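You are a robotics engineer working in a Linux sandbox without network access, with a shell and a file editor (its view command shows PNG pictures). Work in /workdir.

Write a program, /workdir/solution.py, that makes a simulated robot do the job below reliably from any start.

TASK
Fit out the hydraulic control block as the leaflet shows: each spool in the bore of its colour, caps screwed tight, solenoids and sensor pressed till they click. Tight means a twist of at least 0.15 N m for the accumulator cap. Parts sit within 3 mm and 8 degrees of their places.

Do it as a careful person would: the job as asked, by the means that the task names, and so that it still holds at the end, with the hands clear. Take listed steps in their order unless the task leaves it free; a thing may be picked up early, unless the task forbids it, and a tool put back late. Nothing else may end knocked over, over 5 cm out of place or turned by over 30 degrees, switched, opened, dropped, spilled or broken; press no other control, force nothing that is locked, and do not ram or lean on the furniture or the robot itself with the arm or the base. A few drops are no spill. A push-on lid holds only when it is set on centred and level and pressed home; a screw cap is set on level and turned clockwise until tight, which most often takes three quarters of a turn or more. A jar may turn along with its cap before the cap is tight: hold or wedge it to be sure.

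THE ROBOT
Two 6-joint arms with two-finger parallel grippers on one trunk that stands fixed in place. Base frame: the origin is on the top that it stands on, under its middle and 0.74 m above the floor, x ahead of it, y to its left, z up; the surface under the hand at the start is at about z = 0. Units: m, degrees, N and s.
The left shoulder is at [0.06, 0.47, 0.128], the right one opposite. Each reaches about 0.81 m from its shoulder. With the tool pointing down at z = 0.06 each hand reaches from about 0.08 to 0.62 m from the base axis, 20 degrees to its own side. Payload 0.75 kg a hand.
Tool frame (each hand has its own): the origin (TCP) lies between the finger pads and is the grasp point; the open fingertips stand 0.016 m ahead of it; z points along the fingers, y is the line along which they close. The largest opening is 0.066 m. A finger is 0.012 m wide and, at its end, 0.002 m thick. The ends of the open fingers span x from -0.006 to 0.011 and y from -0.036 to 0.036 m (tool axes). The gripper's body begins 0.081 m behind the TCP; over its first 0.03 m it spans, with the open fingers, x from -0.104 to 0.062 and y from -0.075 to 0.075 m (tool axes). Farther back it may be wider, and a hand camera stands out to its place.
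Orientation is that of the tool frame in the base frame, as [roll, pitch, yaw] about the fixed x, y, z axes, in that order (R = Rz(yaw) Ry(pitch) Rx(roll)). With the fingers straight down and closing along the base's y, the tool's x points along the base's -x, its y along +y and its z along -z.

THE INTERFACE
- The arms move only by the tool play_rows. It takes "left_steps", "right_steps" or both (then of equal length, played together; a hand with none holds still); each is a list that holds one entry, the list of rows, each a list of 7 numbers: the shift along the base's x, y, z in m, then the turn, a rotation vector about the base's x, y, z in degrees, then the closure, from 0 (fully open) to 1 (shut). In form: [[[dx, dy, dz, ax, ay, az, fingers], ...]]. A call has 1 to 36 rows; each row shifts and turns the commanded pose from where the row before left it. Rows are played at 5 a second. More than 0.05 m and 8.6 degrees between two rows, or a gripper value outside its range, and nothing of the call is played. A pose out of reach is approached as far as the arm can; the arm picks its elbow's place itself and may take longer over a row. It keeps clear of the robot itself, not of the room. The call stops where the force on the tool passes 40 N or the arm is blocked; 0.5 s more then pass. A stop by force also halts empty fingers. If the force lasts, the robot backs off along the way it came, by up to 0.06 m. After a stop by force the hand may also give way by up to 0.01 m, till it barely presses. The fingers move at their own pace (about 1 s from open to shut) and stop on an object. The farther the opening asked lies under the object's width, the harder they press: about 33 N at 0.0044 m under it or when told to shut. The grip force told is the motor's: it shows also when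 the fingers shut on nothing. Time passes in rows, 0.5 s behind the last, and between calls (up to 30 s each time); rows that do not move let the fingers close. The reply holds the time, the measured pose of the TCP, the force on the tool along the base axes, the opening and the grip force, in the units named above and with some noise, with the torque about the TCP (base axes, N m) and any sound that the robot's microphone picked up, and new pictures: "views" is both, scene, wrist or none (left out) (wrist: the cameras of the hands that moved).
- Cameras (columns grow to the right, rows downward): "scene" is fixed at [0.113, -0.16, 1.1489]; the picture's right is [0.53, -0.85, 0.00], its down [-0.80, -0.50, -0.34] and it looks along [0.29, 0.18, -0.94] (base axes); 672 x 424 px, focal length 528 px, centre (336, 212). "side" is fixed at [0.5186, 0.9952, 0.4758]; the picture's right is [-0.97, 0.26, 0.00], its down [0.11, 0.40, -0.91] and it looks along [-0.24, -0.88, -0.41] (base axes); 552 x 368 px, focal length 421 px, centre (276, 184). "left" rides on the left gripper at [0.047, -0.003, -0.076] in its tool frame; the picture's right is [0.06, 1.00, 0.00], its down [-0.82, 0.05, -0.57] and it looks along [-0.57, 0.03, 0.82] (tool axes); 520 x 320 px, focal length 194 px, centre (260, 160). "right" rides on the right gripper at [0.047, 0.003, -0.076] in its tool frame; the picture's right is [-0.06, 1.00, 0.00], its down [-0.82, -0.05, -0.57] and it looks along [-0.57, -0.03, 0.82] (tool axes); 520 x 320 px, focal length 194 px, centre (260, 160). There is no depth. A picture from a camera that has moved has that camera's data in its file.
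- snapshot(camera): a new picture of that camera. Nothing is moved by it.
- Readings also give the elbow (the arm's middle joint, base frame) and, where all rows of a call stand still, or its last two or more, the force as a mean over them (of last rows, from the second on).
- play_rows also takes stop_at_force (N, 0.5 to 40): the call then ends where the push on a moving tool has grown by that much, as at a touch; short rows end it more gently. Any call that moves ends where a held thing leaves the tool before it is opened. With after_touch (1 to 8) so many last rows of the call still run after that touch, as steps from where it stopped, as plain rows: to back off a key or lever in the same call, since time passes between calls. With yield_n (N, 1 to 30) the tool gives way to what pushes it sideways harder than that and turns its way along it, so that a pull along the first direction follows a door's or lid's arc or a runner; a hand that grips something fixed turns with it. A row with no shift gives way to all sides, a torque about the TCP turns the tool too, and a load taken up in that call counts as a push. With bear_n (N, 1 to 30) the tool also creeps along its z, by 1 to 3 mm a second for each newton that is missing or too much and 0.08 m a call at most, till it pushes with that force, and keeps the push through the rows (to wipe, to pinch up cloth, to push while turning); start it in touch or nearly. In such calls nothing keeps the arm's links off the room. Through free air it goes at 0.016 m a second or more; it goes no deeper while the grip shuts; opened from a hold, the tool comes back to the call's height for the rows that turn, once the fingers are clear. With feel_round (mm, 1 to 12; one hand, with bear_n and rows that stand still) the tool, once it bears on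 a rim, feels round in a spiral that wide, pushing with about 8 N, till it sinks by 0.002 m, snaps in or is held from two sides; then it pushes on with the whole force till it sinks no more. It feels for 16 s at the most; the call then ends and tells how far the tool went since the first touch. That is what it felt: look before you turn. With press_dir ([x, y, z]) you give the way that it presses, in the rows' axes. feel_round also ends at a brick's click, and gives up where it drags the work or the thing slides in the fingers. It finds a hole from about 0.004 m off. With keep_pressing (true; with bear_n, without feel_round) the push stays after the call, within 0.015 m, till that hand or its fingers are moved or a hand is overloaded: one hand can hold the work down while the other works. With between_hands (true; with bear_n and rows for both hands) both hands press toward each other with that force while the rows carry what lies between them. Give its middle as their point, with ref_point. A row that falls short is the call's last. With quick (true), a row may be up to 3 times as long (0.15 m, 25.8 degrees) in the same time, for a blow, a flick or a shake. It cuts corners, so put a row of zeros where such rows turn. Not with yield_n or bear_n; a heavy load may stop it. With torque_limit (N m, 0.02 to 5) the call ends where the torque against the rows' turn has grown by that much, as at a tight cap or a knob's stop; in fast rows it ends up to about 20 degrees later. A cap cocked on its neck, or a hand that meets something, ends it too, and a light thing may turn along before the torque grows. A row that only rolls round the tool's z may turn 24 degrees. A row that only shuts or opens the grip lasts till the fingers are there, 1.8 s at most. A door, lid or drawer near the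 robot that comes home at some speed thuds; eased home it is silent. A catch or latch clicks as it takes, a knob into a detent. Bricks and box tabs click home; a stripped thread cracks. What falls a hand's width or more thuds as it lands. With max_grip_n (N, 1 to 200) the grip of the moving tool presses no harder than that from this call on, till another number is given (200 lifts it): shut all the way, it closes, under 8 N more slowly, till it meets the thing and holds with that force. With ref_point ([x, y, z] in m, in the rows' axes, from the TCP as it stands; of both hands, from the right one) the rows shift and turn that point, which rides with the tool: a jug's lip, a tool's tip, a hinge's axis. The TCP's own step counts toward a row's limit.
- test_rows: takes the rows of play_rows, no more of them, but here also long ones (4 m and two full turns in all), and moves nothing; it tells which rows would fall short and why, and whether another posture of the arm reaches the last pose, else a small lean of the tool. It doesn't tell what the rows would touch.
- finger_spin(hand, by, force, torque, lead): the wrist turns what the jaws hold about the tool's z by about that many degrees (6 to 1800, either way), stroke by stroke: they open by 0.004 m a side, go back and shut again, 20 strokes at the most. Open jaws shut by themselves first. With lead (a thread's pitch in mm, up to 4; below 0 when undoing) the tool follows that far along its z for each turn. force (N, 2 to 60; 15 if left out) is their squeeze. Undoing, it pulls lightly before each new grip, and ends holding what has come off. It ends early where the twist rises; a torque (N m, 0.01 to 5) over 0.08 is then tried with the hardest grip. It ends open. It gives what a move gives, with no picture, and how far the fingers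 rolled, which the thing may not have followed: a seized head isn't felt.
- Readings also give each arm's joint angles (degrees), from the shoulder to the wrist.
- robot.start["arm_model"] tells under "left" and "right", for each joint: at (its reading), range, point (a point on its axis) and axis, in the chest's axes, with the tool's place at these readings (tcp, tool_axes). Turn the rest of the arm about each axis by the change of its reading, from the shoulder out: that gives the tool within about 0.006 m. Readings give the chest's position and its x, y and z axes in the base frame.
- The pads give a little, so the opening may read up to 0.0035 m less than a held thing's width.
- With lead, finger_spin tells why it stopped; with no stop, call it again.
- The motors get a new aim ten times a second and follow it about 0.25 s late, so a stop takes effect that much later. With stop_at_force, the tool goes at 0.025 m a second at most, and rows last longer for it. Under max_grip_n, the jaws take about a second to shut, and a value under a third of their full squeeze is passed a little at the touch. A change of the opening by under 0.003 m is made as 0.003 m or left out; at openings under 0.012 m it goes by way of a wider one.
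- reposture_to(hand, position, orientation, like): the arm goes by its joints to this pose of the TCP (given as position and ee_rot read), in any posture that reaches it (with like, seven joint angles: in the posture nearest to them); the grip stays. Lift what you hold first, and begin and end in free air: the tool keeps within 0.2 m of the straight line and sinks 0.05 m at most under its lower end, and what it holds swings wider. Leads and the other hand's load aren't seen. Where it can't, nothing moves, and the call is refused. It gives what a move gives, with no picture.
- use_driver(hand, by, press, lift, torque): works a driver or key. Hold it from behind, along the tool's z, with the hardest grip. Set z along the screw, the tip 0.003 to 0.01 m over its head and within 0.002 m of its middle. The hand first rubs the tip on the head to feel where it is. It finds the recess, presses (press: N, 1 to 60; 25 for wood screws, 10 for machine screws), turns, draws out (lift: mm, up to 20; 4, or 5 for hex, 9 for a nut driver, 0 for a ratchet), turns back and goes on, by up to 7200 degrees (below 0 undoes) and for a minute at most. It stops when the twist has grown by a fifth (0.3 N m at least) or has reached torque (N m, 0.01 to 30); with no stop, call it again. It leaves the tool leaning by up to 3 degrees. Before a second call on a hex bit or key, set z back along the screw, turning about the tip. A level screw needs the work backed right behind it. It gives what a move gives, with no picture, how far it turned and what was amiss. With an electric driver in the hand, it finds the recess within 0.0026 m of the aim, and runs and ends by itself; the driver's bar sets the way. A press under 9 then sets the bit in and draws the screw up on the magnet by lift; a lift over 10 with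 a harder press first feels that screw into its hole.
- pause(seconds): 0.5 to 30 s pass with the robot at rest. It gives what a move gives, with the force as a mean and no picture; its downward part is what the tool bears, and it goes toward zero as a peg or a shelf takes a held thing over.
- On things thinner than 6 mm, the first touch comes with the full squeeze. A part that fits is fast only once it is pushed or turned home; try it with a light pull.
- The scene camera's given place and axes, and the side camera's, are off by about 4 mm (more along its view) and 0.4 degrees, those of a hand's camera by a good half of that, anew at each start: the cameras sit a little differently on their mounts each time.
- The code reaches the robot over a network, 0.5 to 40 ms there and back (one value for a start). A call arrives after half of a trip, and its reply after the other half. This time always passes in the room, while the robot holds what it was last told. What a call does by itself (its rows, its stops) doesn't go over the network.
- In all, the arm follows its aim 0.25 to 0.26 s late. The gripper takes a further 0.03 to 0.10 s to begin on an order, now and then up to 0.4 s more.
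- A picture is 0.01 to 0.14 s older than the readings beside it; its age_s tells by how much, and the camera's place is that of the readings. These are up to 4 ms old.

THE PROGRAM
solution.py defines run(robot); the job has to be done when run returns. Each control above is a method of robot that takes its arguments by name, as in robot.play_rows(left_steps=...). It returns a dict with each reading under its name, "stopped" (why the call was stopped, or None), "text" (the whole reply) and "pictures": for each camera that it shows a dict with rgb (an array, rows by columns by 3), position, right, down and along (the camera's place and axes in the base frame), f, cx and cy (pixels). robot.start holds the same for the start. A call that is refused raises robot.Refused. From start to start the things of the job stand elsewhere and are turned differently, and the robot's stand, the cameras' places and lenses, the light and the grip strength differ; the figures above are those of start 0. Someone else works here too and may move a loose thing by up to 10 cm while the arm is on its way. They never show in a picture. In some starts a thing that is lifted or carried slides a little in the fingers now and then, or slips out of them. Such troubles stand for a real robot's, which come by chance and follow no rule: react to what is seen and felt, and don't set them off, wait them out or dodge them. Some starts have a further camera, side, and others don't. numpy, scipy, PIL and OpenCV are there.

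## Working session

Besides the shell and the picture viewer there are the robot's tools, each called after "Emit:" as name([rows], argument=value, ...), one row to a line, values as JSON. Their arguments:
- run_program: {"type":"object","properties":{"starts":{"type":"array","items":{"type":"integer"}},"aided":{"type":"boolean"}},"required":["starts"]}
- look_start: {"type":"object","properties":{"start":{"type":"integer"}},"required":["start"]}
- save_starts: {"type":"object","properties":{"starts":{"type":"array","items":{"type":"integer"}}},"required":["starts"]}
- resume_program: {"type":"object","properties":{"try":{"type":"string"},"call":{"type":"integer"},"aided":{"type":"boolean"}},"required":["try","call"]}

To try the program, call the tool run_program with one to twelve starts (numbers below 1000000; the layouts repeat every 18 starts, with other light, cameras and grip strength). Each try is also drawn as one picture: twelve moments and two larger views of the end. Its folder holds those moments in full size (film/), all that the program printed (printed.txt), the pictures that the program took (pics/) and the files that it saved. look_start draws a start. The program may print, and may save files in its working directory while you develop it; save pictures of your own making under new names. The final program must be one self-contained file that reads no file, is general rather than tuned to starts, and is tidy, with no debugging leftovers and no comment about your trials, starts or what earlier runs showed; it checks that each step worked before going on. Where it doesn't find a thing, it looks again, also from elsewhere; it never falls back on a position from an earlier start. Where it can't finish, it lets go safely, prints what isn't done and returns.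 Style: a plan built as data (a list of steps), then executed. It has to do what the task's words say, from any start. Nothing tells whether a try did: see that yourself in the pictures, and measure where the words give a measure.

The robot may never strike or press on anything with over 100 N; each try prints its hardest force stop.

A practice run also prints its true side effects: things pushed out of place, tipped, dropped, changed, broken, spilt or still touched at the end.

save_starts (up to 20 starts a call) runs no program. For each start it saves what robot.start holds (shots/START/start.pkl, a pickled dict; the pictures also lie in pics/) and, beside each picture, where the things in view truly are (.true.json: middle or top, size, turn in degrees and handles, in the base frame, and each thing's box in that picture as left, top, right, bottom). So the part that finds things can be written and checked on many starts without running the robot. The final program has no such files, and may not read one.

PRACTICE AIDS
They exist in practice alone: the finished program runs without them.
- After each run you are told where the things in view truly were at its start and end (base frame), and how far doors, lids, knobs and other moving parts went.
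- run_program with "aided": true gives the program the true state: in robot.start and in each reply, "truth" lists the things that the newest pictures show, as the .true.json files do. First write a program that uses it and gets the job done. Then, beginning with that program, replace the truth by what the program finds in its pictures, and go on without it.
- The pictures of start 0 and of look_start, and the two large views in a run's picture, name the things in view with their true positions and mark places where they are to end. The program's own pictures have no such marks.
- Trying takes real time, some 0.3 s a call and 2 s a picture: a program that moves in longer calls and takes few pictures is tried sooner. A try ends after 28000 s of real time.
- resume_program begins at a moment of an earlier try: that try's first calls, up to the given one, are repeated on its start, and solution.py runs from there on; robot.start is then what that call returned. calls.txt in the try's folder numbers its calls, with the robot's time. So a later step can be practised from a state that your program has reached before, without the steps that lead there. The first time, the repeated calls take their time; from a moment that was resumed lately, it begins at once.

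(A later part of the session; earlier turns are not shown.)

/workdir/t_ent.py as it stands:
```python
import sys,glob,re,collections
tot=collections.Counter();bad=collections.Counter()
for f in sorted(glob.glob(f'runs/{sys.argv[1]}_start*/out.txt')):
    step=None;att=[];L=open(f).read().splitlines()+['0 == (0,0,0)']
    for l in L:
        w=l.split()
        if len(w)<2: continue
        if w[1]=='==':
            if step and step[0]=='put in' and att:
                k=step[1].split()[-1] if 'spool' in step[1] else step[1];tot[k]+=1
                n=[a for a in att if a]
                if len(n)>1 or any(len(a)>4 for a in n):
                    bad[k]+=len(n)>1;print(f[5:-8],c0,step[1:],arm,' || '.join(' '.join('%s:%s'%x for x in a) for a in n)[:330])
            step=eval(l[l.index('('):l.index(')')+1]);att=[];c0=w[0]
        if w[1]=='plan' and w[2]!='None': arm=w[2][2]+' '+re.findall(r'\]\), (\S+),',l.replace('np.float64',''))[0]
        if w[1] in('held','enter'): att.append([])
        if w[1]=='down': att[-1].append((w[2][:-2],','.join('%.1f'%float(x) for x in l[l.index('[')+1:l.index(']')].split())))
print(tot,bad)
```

```bash
cd /workdir && cat src/f_colour.py src/g_bench.py src/h_find.py
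```

```text
# ---------------------------------------------------------------- colours

BENCH_RGB = np.array([112.0, 124.0, 119.0])
LABELS = ("hidden", "bench", "tray", "white", "grey", "rough", "black", "red", "orange", "gold", "green", "teal", "blue")
HIDDEN, BENCH, TRAY, WHITE, GREY, ROUGH, BLACK = range(7)
# For each vivid colour: the range of its hue in degrees and the least strength of its tint.
HUES = {"red": (-14, 25, 80), "orange": (-50, -14, 100), "gold": (-105, -50, 100), "green": (-158, -115, 75),
        "teal": (-200, -158, 75), "blue": (80, 140, 75)}


def shades(rgb):
    """Red and blue against green in thousandths, and the log of the brightness against the bench's."""
    total = rgb.sum(-1) + 30
    return (1000 * (rgb[..., 0] - rgb[..., 1]) / total, 1000 * (rgb[..., 2] - rgb[..., 1]) / total,
            np.log(total / float(BENCH_RGB.sum() + 30)))


def bench_colour(view):
    """The bench's colour in this picture, or None if little of it shows."""
    rows, columns = view.rgb.shape[:2]
    pixels = np.stack(np.meshgrid(np.arange(0, columns, 4), np.arange(0, rows, 4)), -1).reshape(-1, 2)
    x, y, _ = view.on_plane(pixels, 0).T
    rgb = sample(view.rgb, pixels)[view.sees(pixels) & (np.abs(x - 0.3) < 0.35) & (np.abs(y) < 0.62)].astype(float)
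    red, blue, light = shades(rgb)
    rgb = rgb[(red < -12) & (red > -80) & (np.abs(blue + 15) < 40) & (light > -0.8)]
    return np.median(rgb, 0) if len(rgb) >= 100 else None


def colour_cast(views):
    """The bench's colour as one camera shows it."""
    colours = [colour for colour in map(bench_colour, views) if colour is not None]
    return np.median(colours, 0) if colours else BENCH_RGB


def roughness(rgb):
    """How much fine detail each pixel has around it, such as the turns of a spring."""
    grey = cv2.cvtColor(rgb, cv2.COLOR_RGB2GRAY)
    smooth = cv2.medianBlur(grey, 5)
    return cv2.GaussianBlur(cv2.absdiff(grey, smooth) / (smooth + np.float32(30)), (0, 0), 1.2)


def label_pixels(view, cast):
    """Gives each pixel of the view one of the LABELS."""
    own = bench_colour(view)
    level = BENCH_RGB.sum() / (cast if own is None else own).sum()
    balance = np.float32(BENCH_RGB / cast * cast.sum() / BENCH_RGB.sum())
    rgb = cv2.GaussianBlur(view.rgb.astype(np.float32), (0, 0), 0.6)
    unclipped = np.clip((252 - rgb.max(-1, keepdims=True)) / 17, 0, 1)
    red, blue, light = shades(rgb * (1 + (balance - 1) * unclipped) * np.float32(level))
    free = np.ones(light.shape, bool) if view.free is None else view.free
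    neutral = 0.6 * (red + 31) + 0.8 * (blue + 13)
    benchlike = (free & (np.hypot(red + 31, blue + 13) < 14)).astype(np.float32)
    around = cv2.blur(light * benchlike, (31, 31)) / (cv2.blur(benchlike, (31, 31)) + 0.01)
    labels = np.full(light.shape, BENCH, np.uint8)
    labels[(neutral > 16) | (np.abs(light - around) > 0.27) | (light > 0.55)] = GREY
    labels[(labels == GREY) & (light > 0.35)] = WHITE
    labels[(labels == GREY) & (light - around < -0.4)] = BLACK
    labels[(red > -14) & (blue < -17) & (light > -0.5)] = TRAY
    labels[roughness(view.rgb) > np.where(labels <= TRAY, 0.06, 0.04)] = ROUGH
    tint, hue = np.hypot(red + 12, blue + 12), np.degrees(np.arctan2(blue, red))
    for name, (low, high, least) in HUES.items():
        labels[(tint > least) & ((hue - low) % 360 < high - low)] = LABELS.index(name)
    view.labels = labels * free
    return view

# ---------------------------------------------------------------- the furniture

TRAY_HALF = np.array([87, 115]) * MM
TRAY_TOPS = {1: 12 * MM, -1: 17 * MM}  # to the left and to the right of the block


def plane_grid(xs, ys, height):
    return np.stack([*np.meshgrid(xs, ys, indexing="ij"), np.full((len(xs), len(ys)), height)], -1)


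def label_votes(views, points):
    """For each point of a grid, how strongly the views show each label there. Near views count more."""
    votes = np.zeros((points[..., 0].size, len(LABELS)), np.float32)
    for view in views:
        labels = sample(view.labels, view.project(points), cv2.INTER_NEAREST, cv2.BORDER_CONSTANT)
        votes[np.arange(len(votes)), labels.ravel()] += 0.25 ** 2 / ((points - view.position) ** 2).sum(-1).ravel()
    votes[:, HIDDEN] = 0.02
    return votes.reshape(*points.shape[:-1], -1)


def patches(mask, width, points):
    """The grid points of each patch of the mask that is at least so many cells wide, the largest first."""
    count, index = cv2.connectedComponents(cv2.morphologyEx(mask.astype(np.uint8), cv2.MORPH_OPEN, np.ones((width, width))))
    return sorted((points[index == i] for i in range(1, count)), key=len, reverse=True)


def leaflet_solid(x, y, yaw, width):
    """The leaflet, which leans back from the middle of its lower edge."""
    axes, half = rot_z(yaw) @ rot_y(30 * DEG), np.array([0.04, width / 2, 0.16])
    return Solid(np.array([x, y, 0]) + axes @ (half * [1, 0, 1]), axes, half)


def find_trays(views, block):
    """The two trays, which lie square beside the block."""
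    step, trays = 1.5 * MM, []
    for side, top in TRAY_TOPS.items():
        points = on_block(block, plane_grid(np.arange(-0.2, 0.2, step), side * np.arange(0.1, 0.52, step), top))
        votes = label_votes(views, points)
        share = (votes[..., TRAY] - votes[..., BENCH]) / votes.sum(-1)
        fit = cv2.blur(share, tuple(np.round(2 * TRAY_HALF[::-1] / step).astype(int) | 1))
        if fit.max() > 0.3:
            trays.append(Solid.standing(*points.reshape(-1, 3)[fit.argmax(), :2], block[2], TRAY_HALF, top))
    return trays


def find_backdrop(views, block):
    """The leaflet with the wall behind it, and the bins, as far as they show."""
    points = plane_grid(np.arange(0.1, 0.42, 3 * MM) + block[0], np.arange(-0.75, 0.75, 3 * MM), 0)
    votes = label_votes(views, points)
    votes[..., BENCH] *= 3
    labels, solids = votes.argmax(-1), []
    for patch in patches(labels > BLACK, 14, points):
        low, high = patch.min(0) - 0.01, patch.max(0) + 0.01
        solids.append(Solid.standing(*(low + high)[:2] / 2, 0, (high - low)[:2] / 2, 0.085))
    paper = (labels > BENCH) & (labels <= BLACK) & (np.abs(points[..., 1] - block[1]) < 0.42) & (points[..., 0] < block[0] + 0.35)
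    for patch in patches(paper, 14, points)[:1]:
        ys = np.unique(patch[:, 1])
        front = np.array([patch[patch[:, 1] == y, 0].min() for y in ys])
        half = len(ys) // 2
        slope = np.median((front[-half:] - front[:half]) / (ys[-half:] - ys[:half]))
        x = np.median(front - slope * (ys - ys.mean()))
        solids += [leaflet_solid(x - 2 * MM, ys.mean(), -np.arctan(slope), np.ptp(ys) + 0.02),
                   Solid.standing(x + 0.3, 0, 0, (0.1, 1), 0.6)]
    return solids


def block_solids(block):
    """The block, the clamps and the plate of its fixture."""
    return [Solid.standing(*block, BLOCK_HALF, BLOCK_TOP), Solid.standing(*block, BLOCK_HALF + 11 * MM, 28 * MM),
            Solid.standing(*block, BLOCK_HALF + (15 * MM, 17 * MM), 10 * MM)]


def robot_solids(shoulders):
    """The trunk and the feet of the arms."""
    solids = [Solid.standing(0, 0, 0, (0.05, 0.05), 0.05, 0.05), Solid.standing(0, 0, 0, (0.03, 0.03), 1.0, 0.03)]
    for x, y, _ in shoulders:
        solids += [Solid.standing(x, y, 0, (0.112, 0.112), 0.02, 0.1), Solid.standing(x, y, 0, (0.07, 0.07), 0.16, 0.07)]
    return solids

# ---------------------------------------------------------------- finding parts

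# How much each label speaks for a surface of a colour.
MATCH = {
    "red": dict(red=1, orange=0.3, grey=0.2, rough=0.2, black=0.3),
    "orange": dict(orange=1, red=0.3, gold=0.3, grey=0.3, rough=0.4, black=0.6, bench=-0.6),
    "gold": dict(gold=1, orange=0.5, white=0.3, grey=0.3, rough=0.2, black=0.3),
    "green": dict(green=1, teal=0.2, grey=0.2, rough=0.2, black=0.3),
    "teal": dict(teal=1, green=0.2, grey=0.2, rough=0.2, black=0.3),
    "blue": dict(blue=1, grey=0.2, rough=0.2, black=0.3),
    "wire": dict(white=0, grey=0.4, rough=1, black=0.7, bench=-0.4),
    "steel": dict(white=0.3, grey=0.8, rough=0.8, black=0.9, bench=-0.4),
    "mesh": dict(white=0.7, grey=1, rough=0.9, black=0.9, bench=-0.5),
    "white": dict(white=1, grey=0.5, rough=0.3),
    "grey": dict(white=0, grey=1, rough=0.5, black=0.9),
    "pale": dict(white=0.75, grey=1, rough=0.5, black=0.9),
    "black": dict(grey=0.6, rough=0.5, black=1, bench=-0.8),
    "glare": dict.fromkeys(LABELS[WHITE:], 0.8)}
MATCH = {colour: np.float32([row.get(label, {"hidden": 0, "bench": -1}.get(label, -0.3)) for label in LABELS])
         for colour, row in MATCH.items()}


def hide_furniture(view, tall, trays, fitted=()):
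    """Leaves labels only where loose parts can show; the trays count as bench."""
    labels, on_tray = view.labels, covered(view, [replace(tray, half=tray.half + 2 * MM) for tray in trays])
    labels[on_tray & (labels == WHITE)] = HIDDEN
    labels[on_tray & (labels == TRAY)] = BENCH
    labels[labels == TRAY] = GREY
    labels[covered(view, [replace(solid, half=solid.half + MM) for solid in tall])] = HIDDEN
    for part in fitted:
        hide_part(view, part)
    return view


def hide_all_but_top(view, block, fitted):
    """Leaves labels only for what lies on the block. That shows by its edges, as the top is smooth but for bores and rings."""
    for part in fitted:
        hide_part(view, part)
    rows, columns = view.labels.shape
    spots = view.on_plane(np.stack(np.meshgrid(np.arange(columns), np.arange(rows)), -1), BLOCK_TOP)
    local = (spots - [*block[:2], 0]) @ rot_z(block[2])
    top = (np.abs(local[..., :2]) < BLOCK_HALF - 2.5 * MM).all(-1) & (view.labels != HIDDEN)
    plain = top & (clearance(~view.free) > 4)
    for name, (*_, mouth) in LAYOUT.items():
        radius = np.linalg.norm(local - BORES[name], axis=-1)
        plain &= (radius > mouth * MM + 0.5 * MM) & ((np.abs(radius - RING_RADIUS) > 2.5 * MM) | (name not in COLOURS))
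    plain = clearance(~plain) > 2.5
    image = cv2.GaussianBlur(np.log(view.rgb.astype(np.float32) + 25), (0, 0), 0.8)
    slope = np.hypot(*np.gradient(image, axis=(0, 1))).max(-1)
    edges = plain & (slope > max(0.035, 4.5 * np.median(np.r_[slope[plain], 0])))
    edges &= cv2.blur(edges.astype(np.float32), (7, 7)) > 0.2
    reach = 20 * MM * view.f / np.maximum((spots - view.position) @ view.axes[:, 2], 0.05)
    thing = clearance(clearance(edges) > reach) > reach
    thing = top & (clearance(clearance(~thing) > reach / 6) <= reach / 6)
    view.labels = np.where(thing, np.where(view.labels < WHITE, GREY, view.labels), plain * BENCH).astype(np.uint8)
    return view


class Template:
    """Points of a part and of a rim around it, with what the labels of some views count for there."""

    def __init__(self, part, views, fineness=11):
        self.part, self.probes, kind = part, [], part.kind
        step = np.sqrt(2 * kind.radius * kind.length) / fineness
        count = int((np.hypot(kind.length / 2, kind.radius) + 5 * MM) / step)
        square = plane_grid(*[np.arange(-count, count + 1) * step] * 2, 0).reshape(-1, 3) @ rot_z(0.5)
        sides = np.array([MATCH[section[2]] for section in kind.sections])
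        ends = sides if kind.ends is None else np.array([MATCH[kind.ends]] * len(sides))
        if abs(part.axis[2]) < 0.5:
            sides, ends = ends, sides
        around = -np.maximum(np.maximum(sides, ends).max(0), 0) ** 2
        shares = np.array([min(1, 0.2 / np.linalg.norm(part.centre - view.position)) ** 2 for view in views])
        for view, share in zip(views, shares / shares.sum()):
            sight = part.centre - view.position
            rays = sight + square @ frame_about(unit(sight)).T
            far, section, on_end = part.cast(view.position, rays)
            inner, outer = (part.cast(view.position, rays, swell)[0] for swell in (1 * MM, 4 * MM))
            face, rim = np.isfinite(far), np.isfinite(outer) & ~np.isfinite(inner)
            points = np.vstack([rays[face] * far[face, None], rays[rim] * (outer[rim, None] + 4 * MM / np.linalg.norm(sight))])
            worth = np.vstack([np.where(on_end[face, None], ends[section[face]], sides[section[face]]),
                               np.tile(around * 0.7 * face.sum() / max(rim.sum(), 1), (rim.sum(), 1))])
            self.probes.append((view, points - sight, worth, face.sum(), share * (step / MM) ** 2))
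        self.area = sum(faces * weight for *_, faces, weight in self.probes)

    def scores(self, shifts, turns=None):
        """For each shift, with its turn about the middle: the area that fits, and the area that isn't hidden."""
        fitting, showing = 0.0, 0.0
        for view, points, worth, faces, weight in self.probes:
            points = points if turns is None else points @ turns.transpose(0, 2, 1)
            pixels = view.project(points + (self.part.centre + shifts)[:, None])
            labels = sample(view.labels, pixels, cv2.INTER_NEAREST, cv2.BORDER_CONSTANT)
            fitting += weight * worth[np.arange(len(worth)), labels].sum(1)
            showing += weight * (labels[:, :faces] != HIDDEN).sum(1)
        return fitting, showing

    def score(self):
        fitting, showing = self.scores(np.zeros((1, 3)))
        return fitting[0], fitting[0] / (showing[0] + 0.1 * self.area)

    def worth(self, shifts, turns):
        return 60 * self.scores(shifts, turns)[0] / self.area


def still_there(part, view):
    """Whether a view shows the part at its place. Its ends may glare in any colour."""
    return max(Template(replace(part, kind=replace(part.kind, ends=ends)), [view]).score()[1] for ends in (None, "glare")) > 0.2


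def clear_round(mouth, view):
    """Whether a view of the block's top shows nothing lying round a bore."""
    spots = plane_grid(*(np.arange(-0.03, 0.03, MM) + middle for middle in mouth[:2]), BLOCK_TOP)
    return (sample(view.labels, view.project(spots), cv2.INTER_NEAREST, cv2.BORDER_CONSTANT) > BENCH).sum() < 100


def refine(part, model, views, doubt, shift, turn):
    """The pose near the part's own at which its model fits the views best. `doubt` prices unlikely centres and axes."""
    rng = np.random.default_rng(0)
    spread = np.diag(np.array([shift, shift, shift, turn, turn, turn]) ** 2)
    for number in range(9):
        if number % 3 == 0:
            template, mean = model(part, views), np.zeros(6)
        tries = rng.multivariate_normal(mean, spread, 160, method="eigh")
        turns = Rotation.from_rotvec(np.cross(template.part.axis, tries[:, 3:])).as_matrix()
        value = template.worth(tries[:, :3], turns) - doubt(template.part.centre + tries[:, :3], turns @ template.part.axis)
        best = tries[np.argsort(-value)[:24]]
        spread = 0.7 * (best - mean).T @ (best - mean) / len(best) + 0.2 * spread
        mean = best.mean(0)
        part = Part(part.kind, template.part.centre + mean[:3],
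                    from_rotvec(np.cross(template.part.axis, mean[3:])) @ template.part.axis)
    return part


def surprise(miss, usual):
    """The price of a miss, which grows only slowly once it is far more than usual."""
    return 1.5 * np.log1p((miss / usual) ** 2)


def resting_doubt(part, ledges):
    """Parts touch the ground and stand or lie flat, unless a ledge bears them or they are partly in a bore."""
    ground = ground_under(part.centre)
    tops = [2 * ledge.half[2] for ledge in ledges if ledge.distance(part.centre * [1, 1, 0]) < part.kind.length / 2]
    low, high = (-0.7 * part.kind.length, 0) if ground else (0, max(tops, default=0))

    def doubt(centres, axes):
        gap, rise = centres[:, 2] - part.depth(axes[:, 2]) - ground, np.arcsin(np.clip(np.abs(axes[:, 2]), 0, 1))
        slant = np.minimum(rise, np.pi / 2 - rise)
        if ground or tops:
            return surprise(gap, 2 * MM) + 0.5 * surprise(slant, 4 * DEG) + ((gap - gap.clip(low, high)) / MM) ** 2
        return (gap / (1.5 * MM)) ** 2 + (slant / (3 * DEG)) ** 2

    return doubt


def best_views(views, point, most=5):
    """The nearest views that show a point, from unlike directions."""
    star = point + np.vstack([np.zeros(3), np.eye(3), -np.eye(3)]) * 8 * MM
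    shown = {view: (sample(view.labels, view.project(star), cv2.INTER_NEAREST, cv2.BORDER_CONSTANT) != HIDDEN).mean()
             for view in views}
    chosen = []
    for view in sorted((v for v in views if shown[v] > 0.4), key=lambda v: np.linalg.norm(v.position - point) / shown[v]):
        if all(unit(view.position - point) @ unit(other.position - point) < np.cos(10 * DEG) for other in chosen):
            chosen.append(view)
    return chosen[:most]


def sightings(views, low, high, ground):
    """The points just over the ground where the views agree that a small thing is, with the labels that show there."""
    points = plane_grid(*(np.arange(a - 0.05, b + 0.05, 2 * MM) for a, b in zip(low, high)), ground + 10 * MM)
    votes = cv2.GaussianBlur(label_votes(views, points), (0, 0), 1.5)
    share = votes[..., WHITE:].sum(-1) / (votes.sum(-1) + 0.1)
    fullness = cv2.GaussianBlur(share, (0, 0), 2)
    no_bench = cv2.morphologyEx(np.uint8(votes[..., BENCH] < 0.4 * votes.sum(-1)), cv2.MORPH_OPEN, np.ones((35, 35)))
    peaks = (share > 0.45) & (fullness == cv2.dilate(fullness, np.ones((9, 9)))) & ((no_bench == 0) | (ground > 0))
    peaks &= ((points[..., :2] > low) & (points[..., :2] < high)).all(-1)
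    return list(zip(points[peaks], cv2.blur(votes, (7, 7))[peaks]))


def guesses(kind, point, views, ledges):
    """The best fits of a kind near a point, standing and lying."""
    span = np.linspace(-1, 1, 9) * max(9 * MM, 0.35 * kind.length)
    shifts = plane_grid(span, span, 0).reshape(-1, 3)

    def placed(axis):
        part = Part.resting(kind, *point[:2], axis, ground_under(point))
        fitting, showing = Template(part, views, 7).scores(shifts)
        best = fitting.argmax()
        return fitting[best], fitting[best] / (showing[best] + 1), replace(part, centre=part.centre + shifts[best])

    fits = [max(map(placed, axes), key=lambda fit: fit[0]) for axes in kind.resting_axes]
    return [refine(part, Template, views, resting_doubt(part, ledges), 2 * MM, 8 * DEG)
            for fitting, share, part in fits if share > 0.15 and fitting > 0.75 * max(fit[0] for fit in fits)]


def hide_part(view, part):
    view.labels[covered(view, [replace(solid, half=solid.half + MM) for solid in part.solids()])] = HIDDEN


def find_parts(views, low, high, ground, ledges, kinds):
    """The loose parts between two corners of the bench or of the block's top, each with the share of it that fits."""
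    views = [replace(view, labels=view.labels.copy()) for view in views]
    templates = []
    for point, votes in sightings(views, low, high, ground):
        near = best_views(views, point)
        for kind in kinds if near else ():
            if np.max([MATCH[colour] for colour in kind.colours], 0)[WHITE:] @ votes[WHITE:] > 0.4 * votes[WHITE:].sum():
                templates += [Template(part, near) for part in guesses(kind, point, near, ledges)]
    found = []
    while templates:
        scores = [template.score() for template in templates]
        likely = [1.2 if t.part.axis[2] > 0.95 and not t.part.kind.lies else 1 for t in templates]
        best = int(np.argmax(np.multiply(likely, [max(share, 0) * fitting for fitting, share in scores])))
        part, share = templates.pop(best).part, scores[best][1]
        if share > 0.25:
            part = which_way(part, best_views(views, part.centre), ledges)
            found.append((part, share))
            for view in views:
                hide_part(view, part)
            templates = [template for template in templates if not part.meets(template.part)]
    return found


def edge_points(part, eye):
    """Points on the edges of a part that show from a place, with the edges' directions there."""
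    points, tangents, frame = [], [], frame_about(part.axis)
    sight = (eye - part.centre) @ frame
    for low, high, radius in zip(part.kind.steps, part.kind.steps[1:], part.kind.radii):
        ring = np.array([heading(a) for a in np.arange(0, 2 * np.pi, 1.2 * MM / radius)])
        for height in (low, high):
            points.append(radius * ring + height * UP)
            tangents.append(np.cross(UP, ring))
        grazing = np.arccos(min(radius / np.hypot(*sight[:2]), 1))
        for side in (-1, 1) if grazing else ():
            heights = np.arange(low + 0.6 * MM, high, 1.2 * MM)[:, None]
            points.append(radius * heading(np.arctan2(sight[1], sight[0]) + side * grazing) + heights * UP)
            tangents.append(np.tile(UP, (len(heights), 1)))
    points, tangents = part.centre + np.vstack(points) @ frame.T, np.vstack(tangents) @ frame.T
    shows = part.cast(eye, points - eye, -0.1 * MM)[0] > 0.995
    return points[shows], tangents[shows]


class Edges:
    """The edges of a part in some views, with how sharply the pictures change across them nearby."""
    OFFSETS = np.arange(-14, 14.01, 0.25)

    def __init__(self, part, views):
        self.part, self.probes = part, []
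        for view in views:
            points, tangents = edge_points(part, view.position)
            pixels = view.project(points)
            along = view.project(points + MM * tangents) - pixels
            along /= np.linalg.norm(along, axis=1, keepdims=True) + 1e-9
            normals = along[:, ::-1] * [1, -1]
            lines = pixels[:, None] + self.OFFSETS[:, None] * normals[:, None]
            image = cv2.GaussianBlur(np.log(view.rgb.astype(np.float32) + 25), (0, 0), 0.6)
            change = sum(sample(image, lines + side * along[:, None] + step * normals[:, None]) * step
                         for side in (-1, 0, 1) for step in (-0.6, 0.6))
            sharp = np.linalg.norm(change, axis=-1).astype(np.float32)
            sharp = (sharp / (cv2.dilate(sharp, np.ones((1, 17))) + 0.15)) ** 2
            self.probes.append((view, points - part.centre, pixels, normals, np.where(view.sees(lines), sharp, 0.3)))

    def worth(self, shifts, turns):
        """For each shift, with its turn about the middle, how well the edges fit, up to 100."""
        total = 0.0
        for view, points, pixels, normals, sharp in self.probes:
            moved = view.project(points @ turns.transpose(0, 2, 1) + (self.part.centre + shifts)[:, None])
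            columns = (((moved - pixels) * normals).sum(-1) - self.OFFSETS[0]) / 0.25
            total += sample(sharp, np.stack([columns, np.broadcast_to(np.arange(len(points)), columns.shape)], -1)).mean(1)
        return 100 * total / len(self.probes)


def edge_fit(part, views, across=0.0, heights=(0.0,)):
    """How well a part's edges fit at best, within so far across and at these heights over its place, and that place."""
    span = np.linspace(-across, across, 2 * int(across / MM) + 1)
    shifts = np.vstack([plane_grid(span, span, height).reshape(-1, 3) for height in heights])
    fit = Edges(part, views).worth(shifts, np.tile(np.eye(3), (len(shifts), 1, 1)))
    return fit.max(), replace(part, centre=part.centre + shifts[fit.argmax()])


def settle(part, views):
    """The pose that the edges show of a part on the block, however it lies near the given place, and how well they fit."""
    starts = (Part.resting(part.kind, *part.centre[:2], axis, BLOCK_TOP) for axes in part.kind.resting_axes for axis in axes)
    fits = sorted((edge_fit(start, views, 8 * MM, np.array([0, -3, -7]) * MM) for start in starts), key=lambda fit: -fit[0])
    doubt = resting_doubt(part, [])
    fits = [edge_fit(refine(start, Edges, views, doubt, MM, turn), views) for _, start in fits[:3] for turn in (3 * DEG, 12 * DEG)]
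    return max(fits, key=lambda fit: fit[0] - doubt(fit[1].centre[None], fit[1].axis[None])[0])[::-1]


def polish(part, views, ledges):
    """The pose of a resting part made exact by its edges."""
    resting = resting_doubt(part, ledges)

    def doubt(centres, axes):
        return (resting(centres, axes) + (np.linalg.norm(centres - part.centre, axis=1) / (1.5 * MM)) ** 2
                + (np.linalg.norm(axes - part.axis, axis=1) / (5 * DEG)) ** 2)

    return refine(part, Edges, views, doubt, MM, 2.5 * DEG)


def which_way(part, views, ledges):
    """The part as it is or turned end for end, by its colours or, where these can't tell, by its edges."""
    if part.kind.reversible or not views:
        return part
    ways = part, refine(replace(part, axis=-part.axis), Template, views, resting_doubt(part, ledges), 3 * MM, 4 * DEG)
    fits = [Template(way, views).score()[0] for way in ways]
    if min(fits) < 0.85 * max(fits):
        return ways[np.argmax(fits)]
    return max((polish(way, views, ledges) for way in ways), key=lambda way: edge_fit(way, views)[0] + 2 * way.axis[2])


def measure_held(held, view, camera):
    """A held part's pose in the tool frame, where the camera has this place.

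    The picture tells little of its distance, so that stays as it was unless the part has plainly slid."""
    view, sight = replace(view, position=camera[0], axes=camera[1]), unit((held.centre - camera[0]) * [1, 0, 1])
    ways = np.array([np.cross([0, 1, 0], sight), [0, 1, 0], sight])
    spans = np.arange(-7, 7.1, 0.7) * MM, np.array([-0.5, 0, 0.5]) * MM, np.arange(-8, 8.1, 2) * MM, np.arange(-27, 28, 3) * DEG
    part = held
    for scale in (1, 0.3, 0.1):
        tries = np.stack(np.meshgrid(*spans), -1).reshape(-1, 4) * [scale, scale ** 0.5, scale, scale]
        shifts, turns = tries[:, :3] @ ways, Rotation.from_rotvec(tries[:, 3:] * [0, 1, 0]).as_matrix()
        centres, axes, fit = part.centre + shifts, turns @ part.axis, Edges(part, [view]).worth(shifts, turns)
        across, _, along = np.abs((centres - held.centre) @ ways.T).T
        doubt = ((centres[:, 1] / (0.6 * MM)) ** 2 + 2 * surprise(across, 1.5 * MM) + (along / np.maximum(MM, 0.7 * across)) ** 2
                 + 2 * surprise(np.cross(held.axis, axes)[:, 1], 2 * DEG))
        best = np.argmax(fit - doubt)
        part = Part(held.kind, centres[best], axes[best])
    return part
```

```bash
cd /workdir && cat ed.py && cat dev.py && cat build.py && cat par.sh && cat t_find2.py && cat rl.py && cat t_plan2.py
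```

```text
def edit(p,*pairs):
    s=open(p).read()
    for a,b in pairs:
        assert s.count(a)==1,(p,a,s.count(a))
        s=s.replace(a,b)
    open(p,'w').write(s)
def between(p,a,b):
    s=open(p).read();i=s.index(a);return s[i:s.index(b,i)] if b else s[i:]

# ======== dev only
import pickle, base64, zlib, traceback
np.set_printoptions(precision=2,suppress=True,linewidth=200)
STATE=None;DEVPLAN=None;BUDGET=1700
class Rec:
    """wraps the robot and logs all calls"""
    def __init__(s,robot): s.r=robot; s.start=robot.start; s.Refused=robot.Refused; s.log=[]; s.states={}
    def __getattr__(s,n):
        def f(**k):
            if sum(l[0]!='test_rows' for l in s.log)>BUDGET: raise KeyError('budget')
            r=getattr(s.r,n)(**k)
            s.log.append((n,'',k,{**r,'pictures':{c:{a:b for a,b in p.items() if a!='rgb'} for c,p in r.get('pictures',{}).items()}}))
            ex={a:b for a,b in r.items() if not a.startswith(('left_','right_','chest','left joints','right joints')) and a not in('text','pictures','truth','time_s','camera','stops so far') and b}
            if ex and n not in('snapshot','test_rows'): P('     !',n,str(ex)[:400])
            return r
        return f
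    def save(s): pickle.dump((s.start,s.log),open('log.pkl','wb'));pickle.dump(s.states,open('states.pkl','wb'))
OUT=None;REC=None;T0=time.time()
def P(*a):
    global OUT
    OUT=OUT or open('out.txt','w');print('%4d'%len(REC.log),*a,file=OUT,flush=True)
def lean_of(h): return round(float(np.degrees(np.arctan2(-h.axis[0],-h.axis[2]))),1)
def last_truth(): return next((r.get('truth') for n,_,_,r in REC.log[::-1] if n=='snapshot'),None) or []
def truth_in_hand(arm,h):
    p,R=arm.pose;T=[t for t in last_truth() if h.kind.name in t['name']]
    if not T: return ''
    t=min(T,key=lambda t:np.linalg.norm(t['centre']-p));return 'true %s tilt %s (mine %.0f)'%((np.array(t['centre'])-p)@R*1e3,t.get('tilt'),np.degrees(np.arccos((R@h.axis)[2])))
def truth_near(arm,x):
    arm.look();return [(t['name'],((np.array(t['centre'])-x)*1e3).round(1).tolist(),t.get('tilt')) for t in last_truth() if 'centre' in t and np.hypot(*(t['centre']-x)[:2])<0.025]
def dump(job):
    c=job.cell;so=lambda s:(s.centre,s.axes,s.half,s.rounding);pa=lambda p:(p.kind.name,p.centre,p.axis)
    return dict(steps=list(job.steps),block=c.block,tall=[so(s) for s in c.tall],trays=[so(s) for s in c.trays],casts=c.casts,loose=[(pa(p),s) for p,s in c.loose.items()],
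      fitted={b:pa(p) for b,p in c.fitted.items()},arms=[(a.calibration.errors,a.calibration.mount,a.command,a.closure,dict(a.kinematics.__dict__)) for a in c.arms],cams=list(c.link.robot.start['pictures']))
def restore(job,d):
    c=job.cell;pa=lambda p:Part(KINDS[p[0]],*p[1:])
    job.steps=d['steps'];c.block=d['block'];c.tall=[Solid(*s) for s in d['tall']];c.trays=[Solid(*s) for s in d['trays']];c.casts=d['casts'];c.margin=12*MM
    c.loose={pa(p):s for p,s in d['loose']};c.fitted={b:pa(p) for b,p in d['fitted'].items()}
    for a,(e,m,cmd,cl,k) in zip(c.arms,d['arms']): a.kinematics.__dict__.update(k);a.calibration.set(e);a.calibration.mount=m;a.command=cmd;a.closure=cl
def checkpoint(job):
    REC.states[len(REC.log)]=dump(job);P('==',job.steps[0],'t%.0f real%.0f'%(job.cell.link.reply['time_s'],time.time()-T0));REC.save()
def run(robot):
    global REC
    REC=Rec(robot)
    if STATE:
        d,s0=pickle.loads(zlib.decompress(base64.b64decode(STATE)));REC.start={**s0,**{k:v for k,v in robot.start.items() if k not in('pictures','arm_model')}}
    try:
        job=Job(REC,DEVPLAN or PLAN)
        if STATE: restore(job,d);job.steps=list(DEVPLAN or job.steps)
        else: job.cell.prepare()
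        experiment(job)
    except Exception: P(traceback.format_exc()[-1200:]);print('EXC')
    finally: REC.save()
def experiment(job): job.work();job.finish();P('DONE real%.0f'%(time.time()-T0));print('DONE')
"""build.py [--final] [--from RUN CALL] tails..."""
import sys,glob,pickle,base64,zlib,numpy as np
a=sys.argv[1:];src=''.join(open(f).read() for f in sorted(glob.glob('src/*.py')))
if a[:1]==['--final']: src=''.join(l for l in src.splitlines(True) if not l.rstrip().endswith('# dev'))
else:
    src+=open('dev.py').read()
    if a[:1]==['--from']:
        d=pickle.load(open(f'runs/{a[1]}/states.pkl','rb'))[int(a[2])];s0=pickle.load(open(f'runs/{a[1]}/log.pkl','rb'))[0]
        s0={'arm_model':s0['arm_model'],'pictures':{c:{**p,'rgb':np.zeros((2,2,3),'u1')} for c,p in s0['pictures'].items()}}
        src+='STATE=%r\n'%base64.b64encode(zlib.compress(pickle.dumps((d,s0))));a=a[3:]
    for f in a: src+=open(f).read()
open('solution.py','w').write(src)
compile(src,'solution.py','exec')
#!/bin/bash
# par.sh script "args1" "args2"
export OMP_NUM_THREADS=1 OPENBLAS_NUM_THREADS=1
python3 $1 $2 > o1.txt 2>&1 & python3 $1 $3 > o2.txt 2>&1; wait; cat o1.txt o2.txt
exec(open('rl.py').read())
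from collections import Counter
WANT=Counter(s[1] for s in PLAN if s[0]=='put in')
def survey(name):
    r=Run(name);k=min(r.states);j=r.job(k);V=[r.view(c,j) for c in r.snaps(0,k)];return r,j,V
if __name__=='__main__':
  for s in sys.argv[2:]:
    r,j,V=survey(f'{sys.argv[1]}_start{s}');t=time.time();F=find_parts(V,*j.cell.bench,0,j.cell.ledges,KINDS.values());c=Counter(p.kind.name for p,_ in F)
    print(s,'%.0fs'%(time.time()-t),'missing',dict(WANT-c),'extra',dict(c-WANT))
    print('    ','; '.join('%s %s z%.1f s%.2f'%(p.kind.name[:7],(p.centre[:2]*1e3).round(),p.axis[2],sh) for p,sh in F if sh<0.5 or p.kind.name in('cap','piston','strainer') or c[p.kind.name]>WANT[p.kind.name]))
"""offline helpers for runs made with dev.py"""
exec(open('/workdir/t_dbg.py').read().split("if __name__=='__main__':\n    ims")[0])
exec(open('/workdir/dev.py').read().split("def run(robot)")[0])
from PIL import Image
def P(*a): print(*a)
class Run:
    def __init__(s,name):
        s.dir=glob.glob(f'/workdir/runs/{name}*')[0];s.start,s.log=pickle.load(open(s.dir+'/log.pkl','rb'));s.states=pickle.load(open(s.dir+'/states.pkl','rb'))
        s.files=sorted(glob.glob(s.dir+'/pics/*.png'))
    def job(s,call):
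        class R: start=s.start;Refused=KeyError
        j=Job(R,PLAN);k=max([k for k in s.states if k<=call] or [min(s.states)]);restore(j,s.states[k]);j.cell.link.reply=s.reply(call);return j
    def reply(s,call): return next((r for n,_,_,r in s.log[:call][::-1] if 'left_position' in r),s.start)
    def snaps(s,a=0,b=9999): return [i+1 for i,(n,_,k,r) in enumerate(s.log) if n=='snapshot' and k['camera'] in HANDS and a<=i+1<=b]
    def pic(s,call):
        h=s.log[call-1][2]['camera'];o=[i for i in s.snaps() if s.log[i-1][2]['camera']==h];F=[f for f in s.files if f.endswith(f'_{h}.png')]
        F.sort(key=lambda f:int(f.split('/')[-1].split('_')[0]));return np.array(Image.open(F[len(F)-len(o)+o.index(call)]).convert('RGB'))
    def view(s,call,job=None):
        j=job or s.job(call);n,_,k,r=s.log[call-1];h=k['camera'];a=j.cell.arms[HANDS.index(h)];j.cell.link.reply=s.reply(call)
        j.cell.link.call=lambda *x,**y:{'pictures':{h:{**r['pictures'][h],'rgb':s.pic(call)}}}
        v=j.cell.labelled(a.look(),0);v.arm=a;v.job=j;v.truth=r.get('truth');return v

def zoom(v,parts,c=None,size=240,r=0.028):
    c=parts[0].centre if c is None else c;u=v.project(c);k=size/2/(v.f*r/((c-v.position)@v.axes[:,2]))
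    g=(np.stack(np.meshgrid(np.arange(size),np.arange(size)),-1)-size/2)/k+u
    im=(255*(sample(np.ascontiguousarray(v.rgb),g,cv2.INTER_CUBIC)/255)**0.7).astype('u1')
    for p,col in zip(parts,[(255,0,255),(0,255,255),(255,255,0)]*9):
        for x in (v.project(edge_points(p,v.position)[0])-u)*k+size/2: cv2.circle(im,tuple((x*8).astype(int).tolist()),5,col,-1,cv2.LINE_AA,3)
    return im
def lab(v): return replace(v,rgb=PAL[v.labels].astype('u1'))
def pairs(V,parts,c=None,size=130,r=0.035): return [np.vstack([zoom(v,[],parts[0].centre if c is None else c,size,r),zoom(lab(v),parts,c,size,r)]) for v in V]
def show(name,a,b):
    r=Run(name);j=r.job(a)
    for c in range(a,b+1):
        n,_,k,rep=r.log[c-1]
        if 'left_position' not in rep: print(c,n,k.get('camera',''));continue
        j.cell.link.reply=rep;hand='left' if 'left_steps' in k or k.get('hand')=='left' else 'right';arm=j.cell.arms[HANDS.index(hand)]
        rows=k.get(hand+'_steps',[[]])[0]
        print(c,n[:4],hand[0],len(rows),'pos',(arm.pose[0]*1e3).round(1),'q',(arm.joints/DEG).round(1),'F',arm.read('ft_force'),'gap',arm.gap, 'sum',(np.sum(rows,0)[:3]*1e3).round(1) if len(rows) else '',rep.get('heard',''))
exec(open('rl.py').read())
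exec(open('t_find2.py').read().split("if __name__")[0].split('\n',1)[1])
def simulate(j):
    c=j.cell;o=[];n=[0]
    def adm(self,path): n[0]+=1;return min(self.radius(self.kinematics.forward(q)[0])-0.03*abs(self.kinematics.forward(q)[1][:,1]@unit((self.kinematics.forward(q)[0]-self.kinematics.shoulder)*[1,1,0])) for q in path)>0.125
    Arm.admits=adm
    while j.steps:
        act,kn,bore=j.steps[0];k=KINDS[kn];txt=kn[:3]+':'
        if act=='put in':
          for _ in range(3):
            t=time.time();pl=j.planner(k,bore);parts=j.candidates(k);m=pl.plan(parts) or j.clearing(parts,bore);t=time.time()-t
            if m is None: txt+='NONE%s'%[p.centre[:2] for p in parts];break
            txt+='%s%s%d/%.0f'%('' if m.part.kind==k else '['+m.part.kind.name+']',m.take.arm.hand[0],lean_of(m.take.held),m.cost)+('(%.0fs)'%t if t>5 else '');del c.loose[m.part]
            if m.rest is None: txt+='d%.0f'%(entry_depth(m.take.held)*1e3);break
            c.loose[m.rest]=1;txt+='>'
          if k.seat: c.fitted[bore]=Part.entered(k,c.mouth(bore),k.seat)
          o.append(txt)
        del j.steps[0]
    print('  ',' '.join(o),'asks',n[0])
for s in sys.argv[2:]:
    r,j,V=survey(f'{sys.argv[1]}_start{s}');j.steps=list(PLAN);j.cell.loose=dict(find_parts(V,*j.cell.bench,0,j.cell.ledges,KINDS.values()));t=time.time();print(s);simulate(j);print('   %.0fs'%(time.time()-t))
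```

```bash
cd /workdir && grep -c . runs/025_start*/out.txt; grep -E "TROUBLE|NO HOLD|NOT THERE|STUCK" runs/025_start*/out.txt | cut -c1-170; python3 t_ent.py 025 | tail -40
```

```text
runs/025_start18/out.txt:355
runs/025_start19/out.txt:299
runs/025_start20/out.txt:316
runs/025_start21/out.txt:292
runs/025_start22/out.txt:314
runs/025_start23/out.txt:331
runs/025_start24/out.txt:303
runs/025_start25/out.txt:313
runs/025_start26/out.txt:363
runs/025_start30/out.txt:284
runs/025_start32/out.txt:361
runs/025_start35/out.txt:378
runs/025_start18/out.txt: 355 TROUBLE the right arm was stopped in row 9 (right hand): the force on the tool passed its limit at 40 N (the readings are from after the sto
runs/025_start19/out.txt: 576   NOT THERE
runs/025_start20/out.txt: 367   NOT THERE
runs/025_start21/out.txt: 744 TROUBLE the left arm was stopped in row 9 (left hand): the held thing left the tool; the commanded pose is now the measured one
runs/025_start23/out.txt: 509   NOT THERE
runs/025_start23/out.txt: 907 TROUBLE no solenoid was found that a hand can take
runs/025_start23/out.txt:1037 TROUBLE no solenoid was found that a hand can take
runs/025_start23/out.txt:1167 TROUBLE no solenoid was found that a hand can take
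runs/025_start23/out.txt:1297 TROUBLE no solenoid was found that a hand can take
runs/025_start23/out.txt:1427 TROUBLE no solenoid was found that a hand can take
runs/025_start23/out.txt:1557 TROUBLE no solenoid was found that a hand can take
runs/025_start23/out.txt:1687 TROUBLE no solenoid was found that a hand can take
runs/025_start24/out.txt: 870 TROUBLE the sensor didn't go into its bore
runs/025_start25/out.txt: 194   STUCK 0.0215
runs/025_start25/out.txt: 206   STUCK 0.0215
runs/025_start25/out.txt: 312 TROUBLE the piston didn't go into its bore
runs/025_start25/out.txt: 327   NOT THERE
runs/025_start25/out.txt: 570 TROUBLE no piston was found that a hand can take
runs/025_start25/out.txt: 742 TROUBLE no piston was found that a hand can take
runs/025_start25/out.txt: 948 TROUBLE no piston was found that a hand can take
runs/025_start25/out.txt:1154 TROUBLE no piston was found that a hand can take
runs/025_start25/out.txt:1362 TROUBLE no piston was found that a hand can take
runs/025_start25/out.txt:1568 TROUBLE no piston was found that a hand can take
runs/025_start26/out.txt: 733 TROUBLE the right arm was stopped in row 9 (right hand): the held thing left the tool; the commanded pose is now the measured one
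runs/025_start32/out.txt: 763   STUCK 0.0143
runs/025_start32/out.txt: 767 TROUBLE the blue spool didn't go into its bore
runs/025_start32/out.txt: 859 TROUBLE the right arm was stopped in row 8 (right hand): the held thing left the tool; the commanded pose is now the measured one
runs/025_start32/out.txt: 938 TROUBLE the right arm was stopped in row 6 (right hand): the held thing left the tool; the commanded pose is now the measured one
runs/025_start32/out.txt:1196 TROUBLE the right arm was stopped in row 14 (right hand): the held thing left the tool; the commanded pose is now the measured one
runs/025_start35/out.txt: 237   NO HOLD 0.0428
runs/025_start35/out.txt: 550   NO HOLD 0.0279
runs/025_start35/out.txt: 616 TROUBLE the right arm was stopped in row 34 (right hand): the held thing left the tool; the commanded pose is now the measured one
025_start18 221 ('piston', 'right accumulator') l -10.0 5:-0.1,0.0,-0.9 5:0.3,-0.6,-3.1 5:-0.1,-0.9,-4.7 9:-0.1,-0.9,-5.2 9:0.1,-1.1,-7.1 9:0.2,-1.0,-9.3
025_start18 453 ('valve spring', 'green') l -10.0 5:0.7,-0.7,-0.1 5:0.3,-1.0,-0.4 5:-0.4,-1.2,-0.8 || 5:-0.5,-0.4,-2.8 5:-0.6,-0.3,-7.3 9:-0.8,0.0,-9.6
025_start18 610 ('gold spool', 'gold') r -10.0 5:-0.2,0.2,0.6 5:-0.5,0.5,-1.0 5:-1.1,0.3,-1.9 || 5:1.4,1.1,2.2 5:1.5,2.0,-0.2 5:1.9,2.4,-0.3 || 5:0.7,0.2,-0.5 5:-0.1,-0.0,-1.2 5:-1.0,-0.5,-4.7 11:-1.2,-0.6,-7.3 11:-0.9,-0.5,-6.0 11:-1.3,-0.5,-11.8
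025_start18 744 ('solenoid', 'blue') l -45.0 7:0.5,-0.4,0.6 7:-0.0,-0.9,-0.1 7:-0.1,-0.9,-0.2 || 7:0.5,-1.0,-1.3 7:0.6,-1.1,-1.3 7:0.6,-1.1,-1.3 || 7:1.2,-0.4,-0.6 7:0.8,-0.7,-1.3 7:0.6,-0.9,-1.4 || 7:-0.3,-0.1,-6.1
025_start18 870 ('strainer', 'strainer') r -20.0 5:0.2,-0.5,-0.6 5:0.0,-1.3,-6.2 11:-0.2,-1.1,-8.4 11:-0.2,-0.2,-8.4 11:-0.1,-1.2,-12.0
025_start18 902 ('sensor', 'sensor') l -38.0 5:0.6,-0.9,-1.9 5:1.1,-0.2,-2.5 5:1.1,-0.2,-2.5 || 5:1.4,-0.2,-2.7 5:1.1,-0.3,-4.1 13:0.9,0.3,-10.9 13:1.1,-0.1,-11.8
025_start19 233 ('piston', 'right accumulator') l -20.0 5:0.5,0.6,-2.9 5:0.7,0.6,-3.1 5:0.8,1.2,-3.5 7:0.7,2.0,-5.6 7:0.7,2.1,-6.1 7:0.9,2.0,-8.1
025_start19 495 ('red spool', 'red') r -30.0 5:-0.0,0.2,-0.1 5:0.0,-0.3,-2.6 5:-0.1,0.2,-2.7 || 5:0.1,0.6,-1.4 5:0.0,-0.2,-2.9 5:-0.2,-0.2,-5.4 11:-0.3,-0.2,-7.3 11:-0.4,-0.2,-10.4
025_start19 536 ('green spool', 'green') l -20.0 5:-0.3,0.2,0.1 5:-0.6,-0.0,-2.4 5:-0.9,0.4,-5.8 11:-0.9,0.3,-8.0 11:-0.8,0.5,-10.8
025_start19 606 ('gold spool', 'gold') r -20.0 5:-0.8,-0.5,-2.5 5:-1.1,-1.0,-2.5 5:-1.0,-0.4,-7.0 11:-0.9,-0.5,-7.2 11:-0.9,-0.7,-13.4
025_start20 592 ('red spool', 'red') l -20.0 5:1.0,-0.1,-1.6 5:1.0,-0.2,-2.1 5:0.8,0.1,-2.3 || 5:-0.3,0.5,-1.2 5:0.1,0.2,-2.4 5:-0.0,-0.1,-3.0 || 5:-0.1,-1.4,-2.1 5:0.1,-1.3,-2.4 5:0.1,-1.2,-2.5 || 5:2.2,0.1,-1.6 5:2.4,-0.3,-1.5 5:2.8,-0.7,-1.6 || 5:0.2,1.2,-0.7 5:-0.2,0.7,-8.0 11:-0.3,0.8,-10.8
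025_start21 838 ('solenoid', 'gold') l -45.0 7:0.2,-0.4,-3.3 7:0.1,-0.3,-3.5 7:-0.3,-0.2,-3.9 || 7:-0.8,0.3,-8.7
025_start22 663 ('blue spool', 'blue') l -20.0 5:-0.1,-0.6,4.8 5:-0.2,-0.9,0.7 5:-0.1,-1.2,3.6 || 5:-0.2,1.0,-1.0 5:-0.3,1.3,-1.0 5:-1.4,0.1,-3.0 || 5:1.1,-1.2,-0.7 5:1.7,-1.4,-0.7 5:2.1,-1.9,-0.8 || 5:-0.9,0.5,-1.9 5:-1.6,0.5,0.6 5:-2.1,0.7,-5.7 11:-2.0,1.0,-7.6 11:-2.0,1.0,-9.0 11:-2.1,1.0,-11.3
025_start22 998 ('sensor', 'sensor') l -45.0 5:-0.5,-1.1,-0.3 5:0.2,-0.2,-4.8 13:0.0,-0.5,-10.3 13:0.2,-0.4,-10.7 13:-0.2,-0.4,-12.1
025_start23 486 ('red spool', 'red') l -20.0 5:0.9,-0.2,-0.6 5:0.7,-0.4,-0.6 5:0.7,-0.6,-0.6 || 5:-0.7,-0.1,-6.2 11:-0.9,0.0,-10.8
025_start24 621 ('gold spool', 'gold') l -30.0 5:-0.7,0.5,-1.8 5:-0.1,0.2,-2.7 5:0.1,0.2,-6.0 11:0.0,0.2,-9.2 11:0.1,0.2,-10.7
025_start24 776 ('solenoid', 'gold') r -38.0 7:0.4,0.4,-2.4 7:0.2,0.5,-2.5 7:0.2,0.4,-2.6 || 7:-0.4,0.1,-6.4
025_start25 172 ('piston', 'left accumulator') l -10.0 5:0.3,0.1,-4.7 9:0.6,0.6,-7.0 9:1.0,0.2,-7.5 || 7:1.2,0.1,-2.5 7:1.6,-0.9,-3.0 7:2.8,-2.7,-5.5 || 6:0.2,-0.9,2.6 6:1.4,-2.3,0.5 6:2.3,-4.2,-2.1 || 6:0.5,-1.5,-2.1 6:0.6,-1.9,-2.4 6:1.2,-2.3,-2.8 || 6:2.3,1.1,-2.6 6:2.4,1.0,-2.6 6:2.6,0.8,-2.9 || 6:-1.4,-0.9,-2.5 6:-1.3,-1.0,-2.6 6:-1.3,-1.1,-3.0 || 6:0.2,-0.3,-1.1 6:0.5,-0.6,-1.
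025_start26 533 ('red spool', 'red') r -20.0 5:0.9,-0.1,-0.7 5:0.0,-0.0,-2.0 5:-0.2,-0.2,-2.3 || 5:0.2,-0.5,-3.8 11:-0.5,-0.6,-4.2 11:-1.0,-1.6,-12.3
025_start26 570 ('green spool', 'green') l -30.0 5:-0.7,0.8,-0.8 5:-0.9,0.2,-1.3 5:-1.0,-0.5,-7.0 11:-0.8,-0.6,-8.8 11:-0.5,-0.6,-11.7
025_start26 641 ('gold spool', 'gold') r -45.0 5:0.7,-0.1,-1.2 5:0.6,0.2,-1.2 5:0.6,0.4,-1.2 || 5:0.4,0.7,-1.9 5:0.0,0.7,-2.2 5:-0.6,0.3,-3.1 || 5:-0.9,0.0,-3.1 5:-0.9,0.0,-3.2 5:-1.3,-0.8,-8.0 11:-1.2,-0.6,-10.6
025_start26 685 ('solenoid', 'red') r -45.0 7:0.4,0.4,-2.0 7:0.2,0.4,-2.3 7:-0.1,0.4,-2.4 || 7:0.0,-0.2,-4.0 7:-1.1,-0.3,-5.0 7:-1.4,0.0,-5.2
025_start26 748 ('solenoid', 'green') r -45.0 7:1.9,-1.3,-1.8 7:1.8,-1.3,-1.9 7:1.3,-1.6,-2.2 || 7:0.8,-0.1,-1.2 7:0.8,-0.3,-1.3 7:1.0,-0.3,-1.4 || 7:-0.4,1.0,-0.7 7:-0.2,1.0,-0.8 7:-0.1,1.3,-0.8 || 7:1.8,-2.2,-2.9 7:1.2,-2.6,-7.0
025_start30 582 ('green spool', 'green') l -20.0 5:-0.7,0.0,-1.3 5:-0.8,-0.4,-2.5 5:-1.1,-0.6,-5.4 11:-0.9,-0.6,-8.3 11:-1.0,-0.8,-9.6
025_start32 737 ('blue spool', 'blue') l -20.0 5:-0.5,1.6,-0.1 5:-2.6,1.8,-3.0 5:-2.4,1.3,-5.6 11:-2.4,1.5,-7.8 11:-2.7,1.8,-9.6
025_start32 805 ('gold spool', 'gold') r -20.0 5:0.3,-0.2,-2.4 5:0.2,-0.1,-2.6 5:0.1,0.9,-3.8 11:-0.2,0.8,-8.0 11:-0.2,0.7,-11.1
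025_start35 354 ('valve spring', 'red') l -10.0 5:0.6,-0.7,0.6 5:0.2,-0.5,-0.6 5:-0.1,-0.5,-0.7 || 5:-0.1,-0.5,-1.1 5:-0.6,0.2,-5.2 10:-0.2,-0.2,-6.7 10:-0.4,-0.5,-9.6
025_start35 809 ('sensor', 'sensor') r -45.0 5:-0.9,1.3,-0.6 5:-0.8,1.3,-2.5 5:-0.9,1.3,-2.7 || 5:-0.3,0.1,-0.6 5:-0.9,0.9,-1.5 5:-1.0,1.0,-1.6 || 5:1.9,-0.3,0.9 5:2.2,0.0,1.0 5:2.5,0.0,0.9 || 5:-1.1,1.0,-1.6 5:-1.2,0.8,-1.8 5:-1.7,0.7,-7.7 13:-0.8,0.3,-10.2 13:-0.8,0.3,-10.1 13:-0.4,0.3,-10.4 || 5:-0.8,-0.0,-1.4 5:-1.1,-0.1,-6.9 13:-0.7,0.1,-10.0 13:-0.6,0.3,-10.4 13:-0.4
Counter({'spool': 45, 'valve spring': 44, 'solenoid': 44, 'accumulator spring': 24, 'piston': 24, 'cap': 23, 'sensor': 11, 'strainer': 10}) Counter({'spool': 7, 'solenoid': 5, 'valve spring': 2, 'sensor': 2, 'piston': 1, 'strainer': 0})
```

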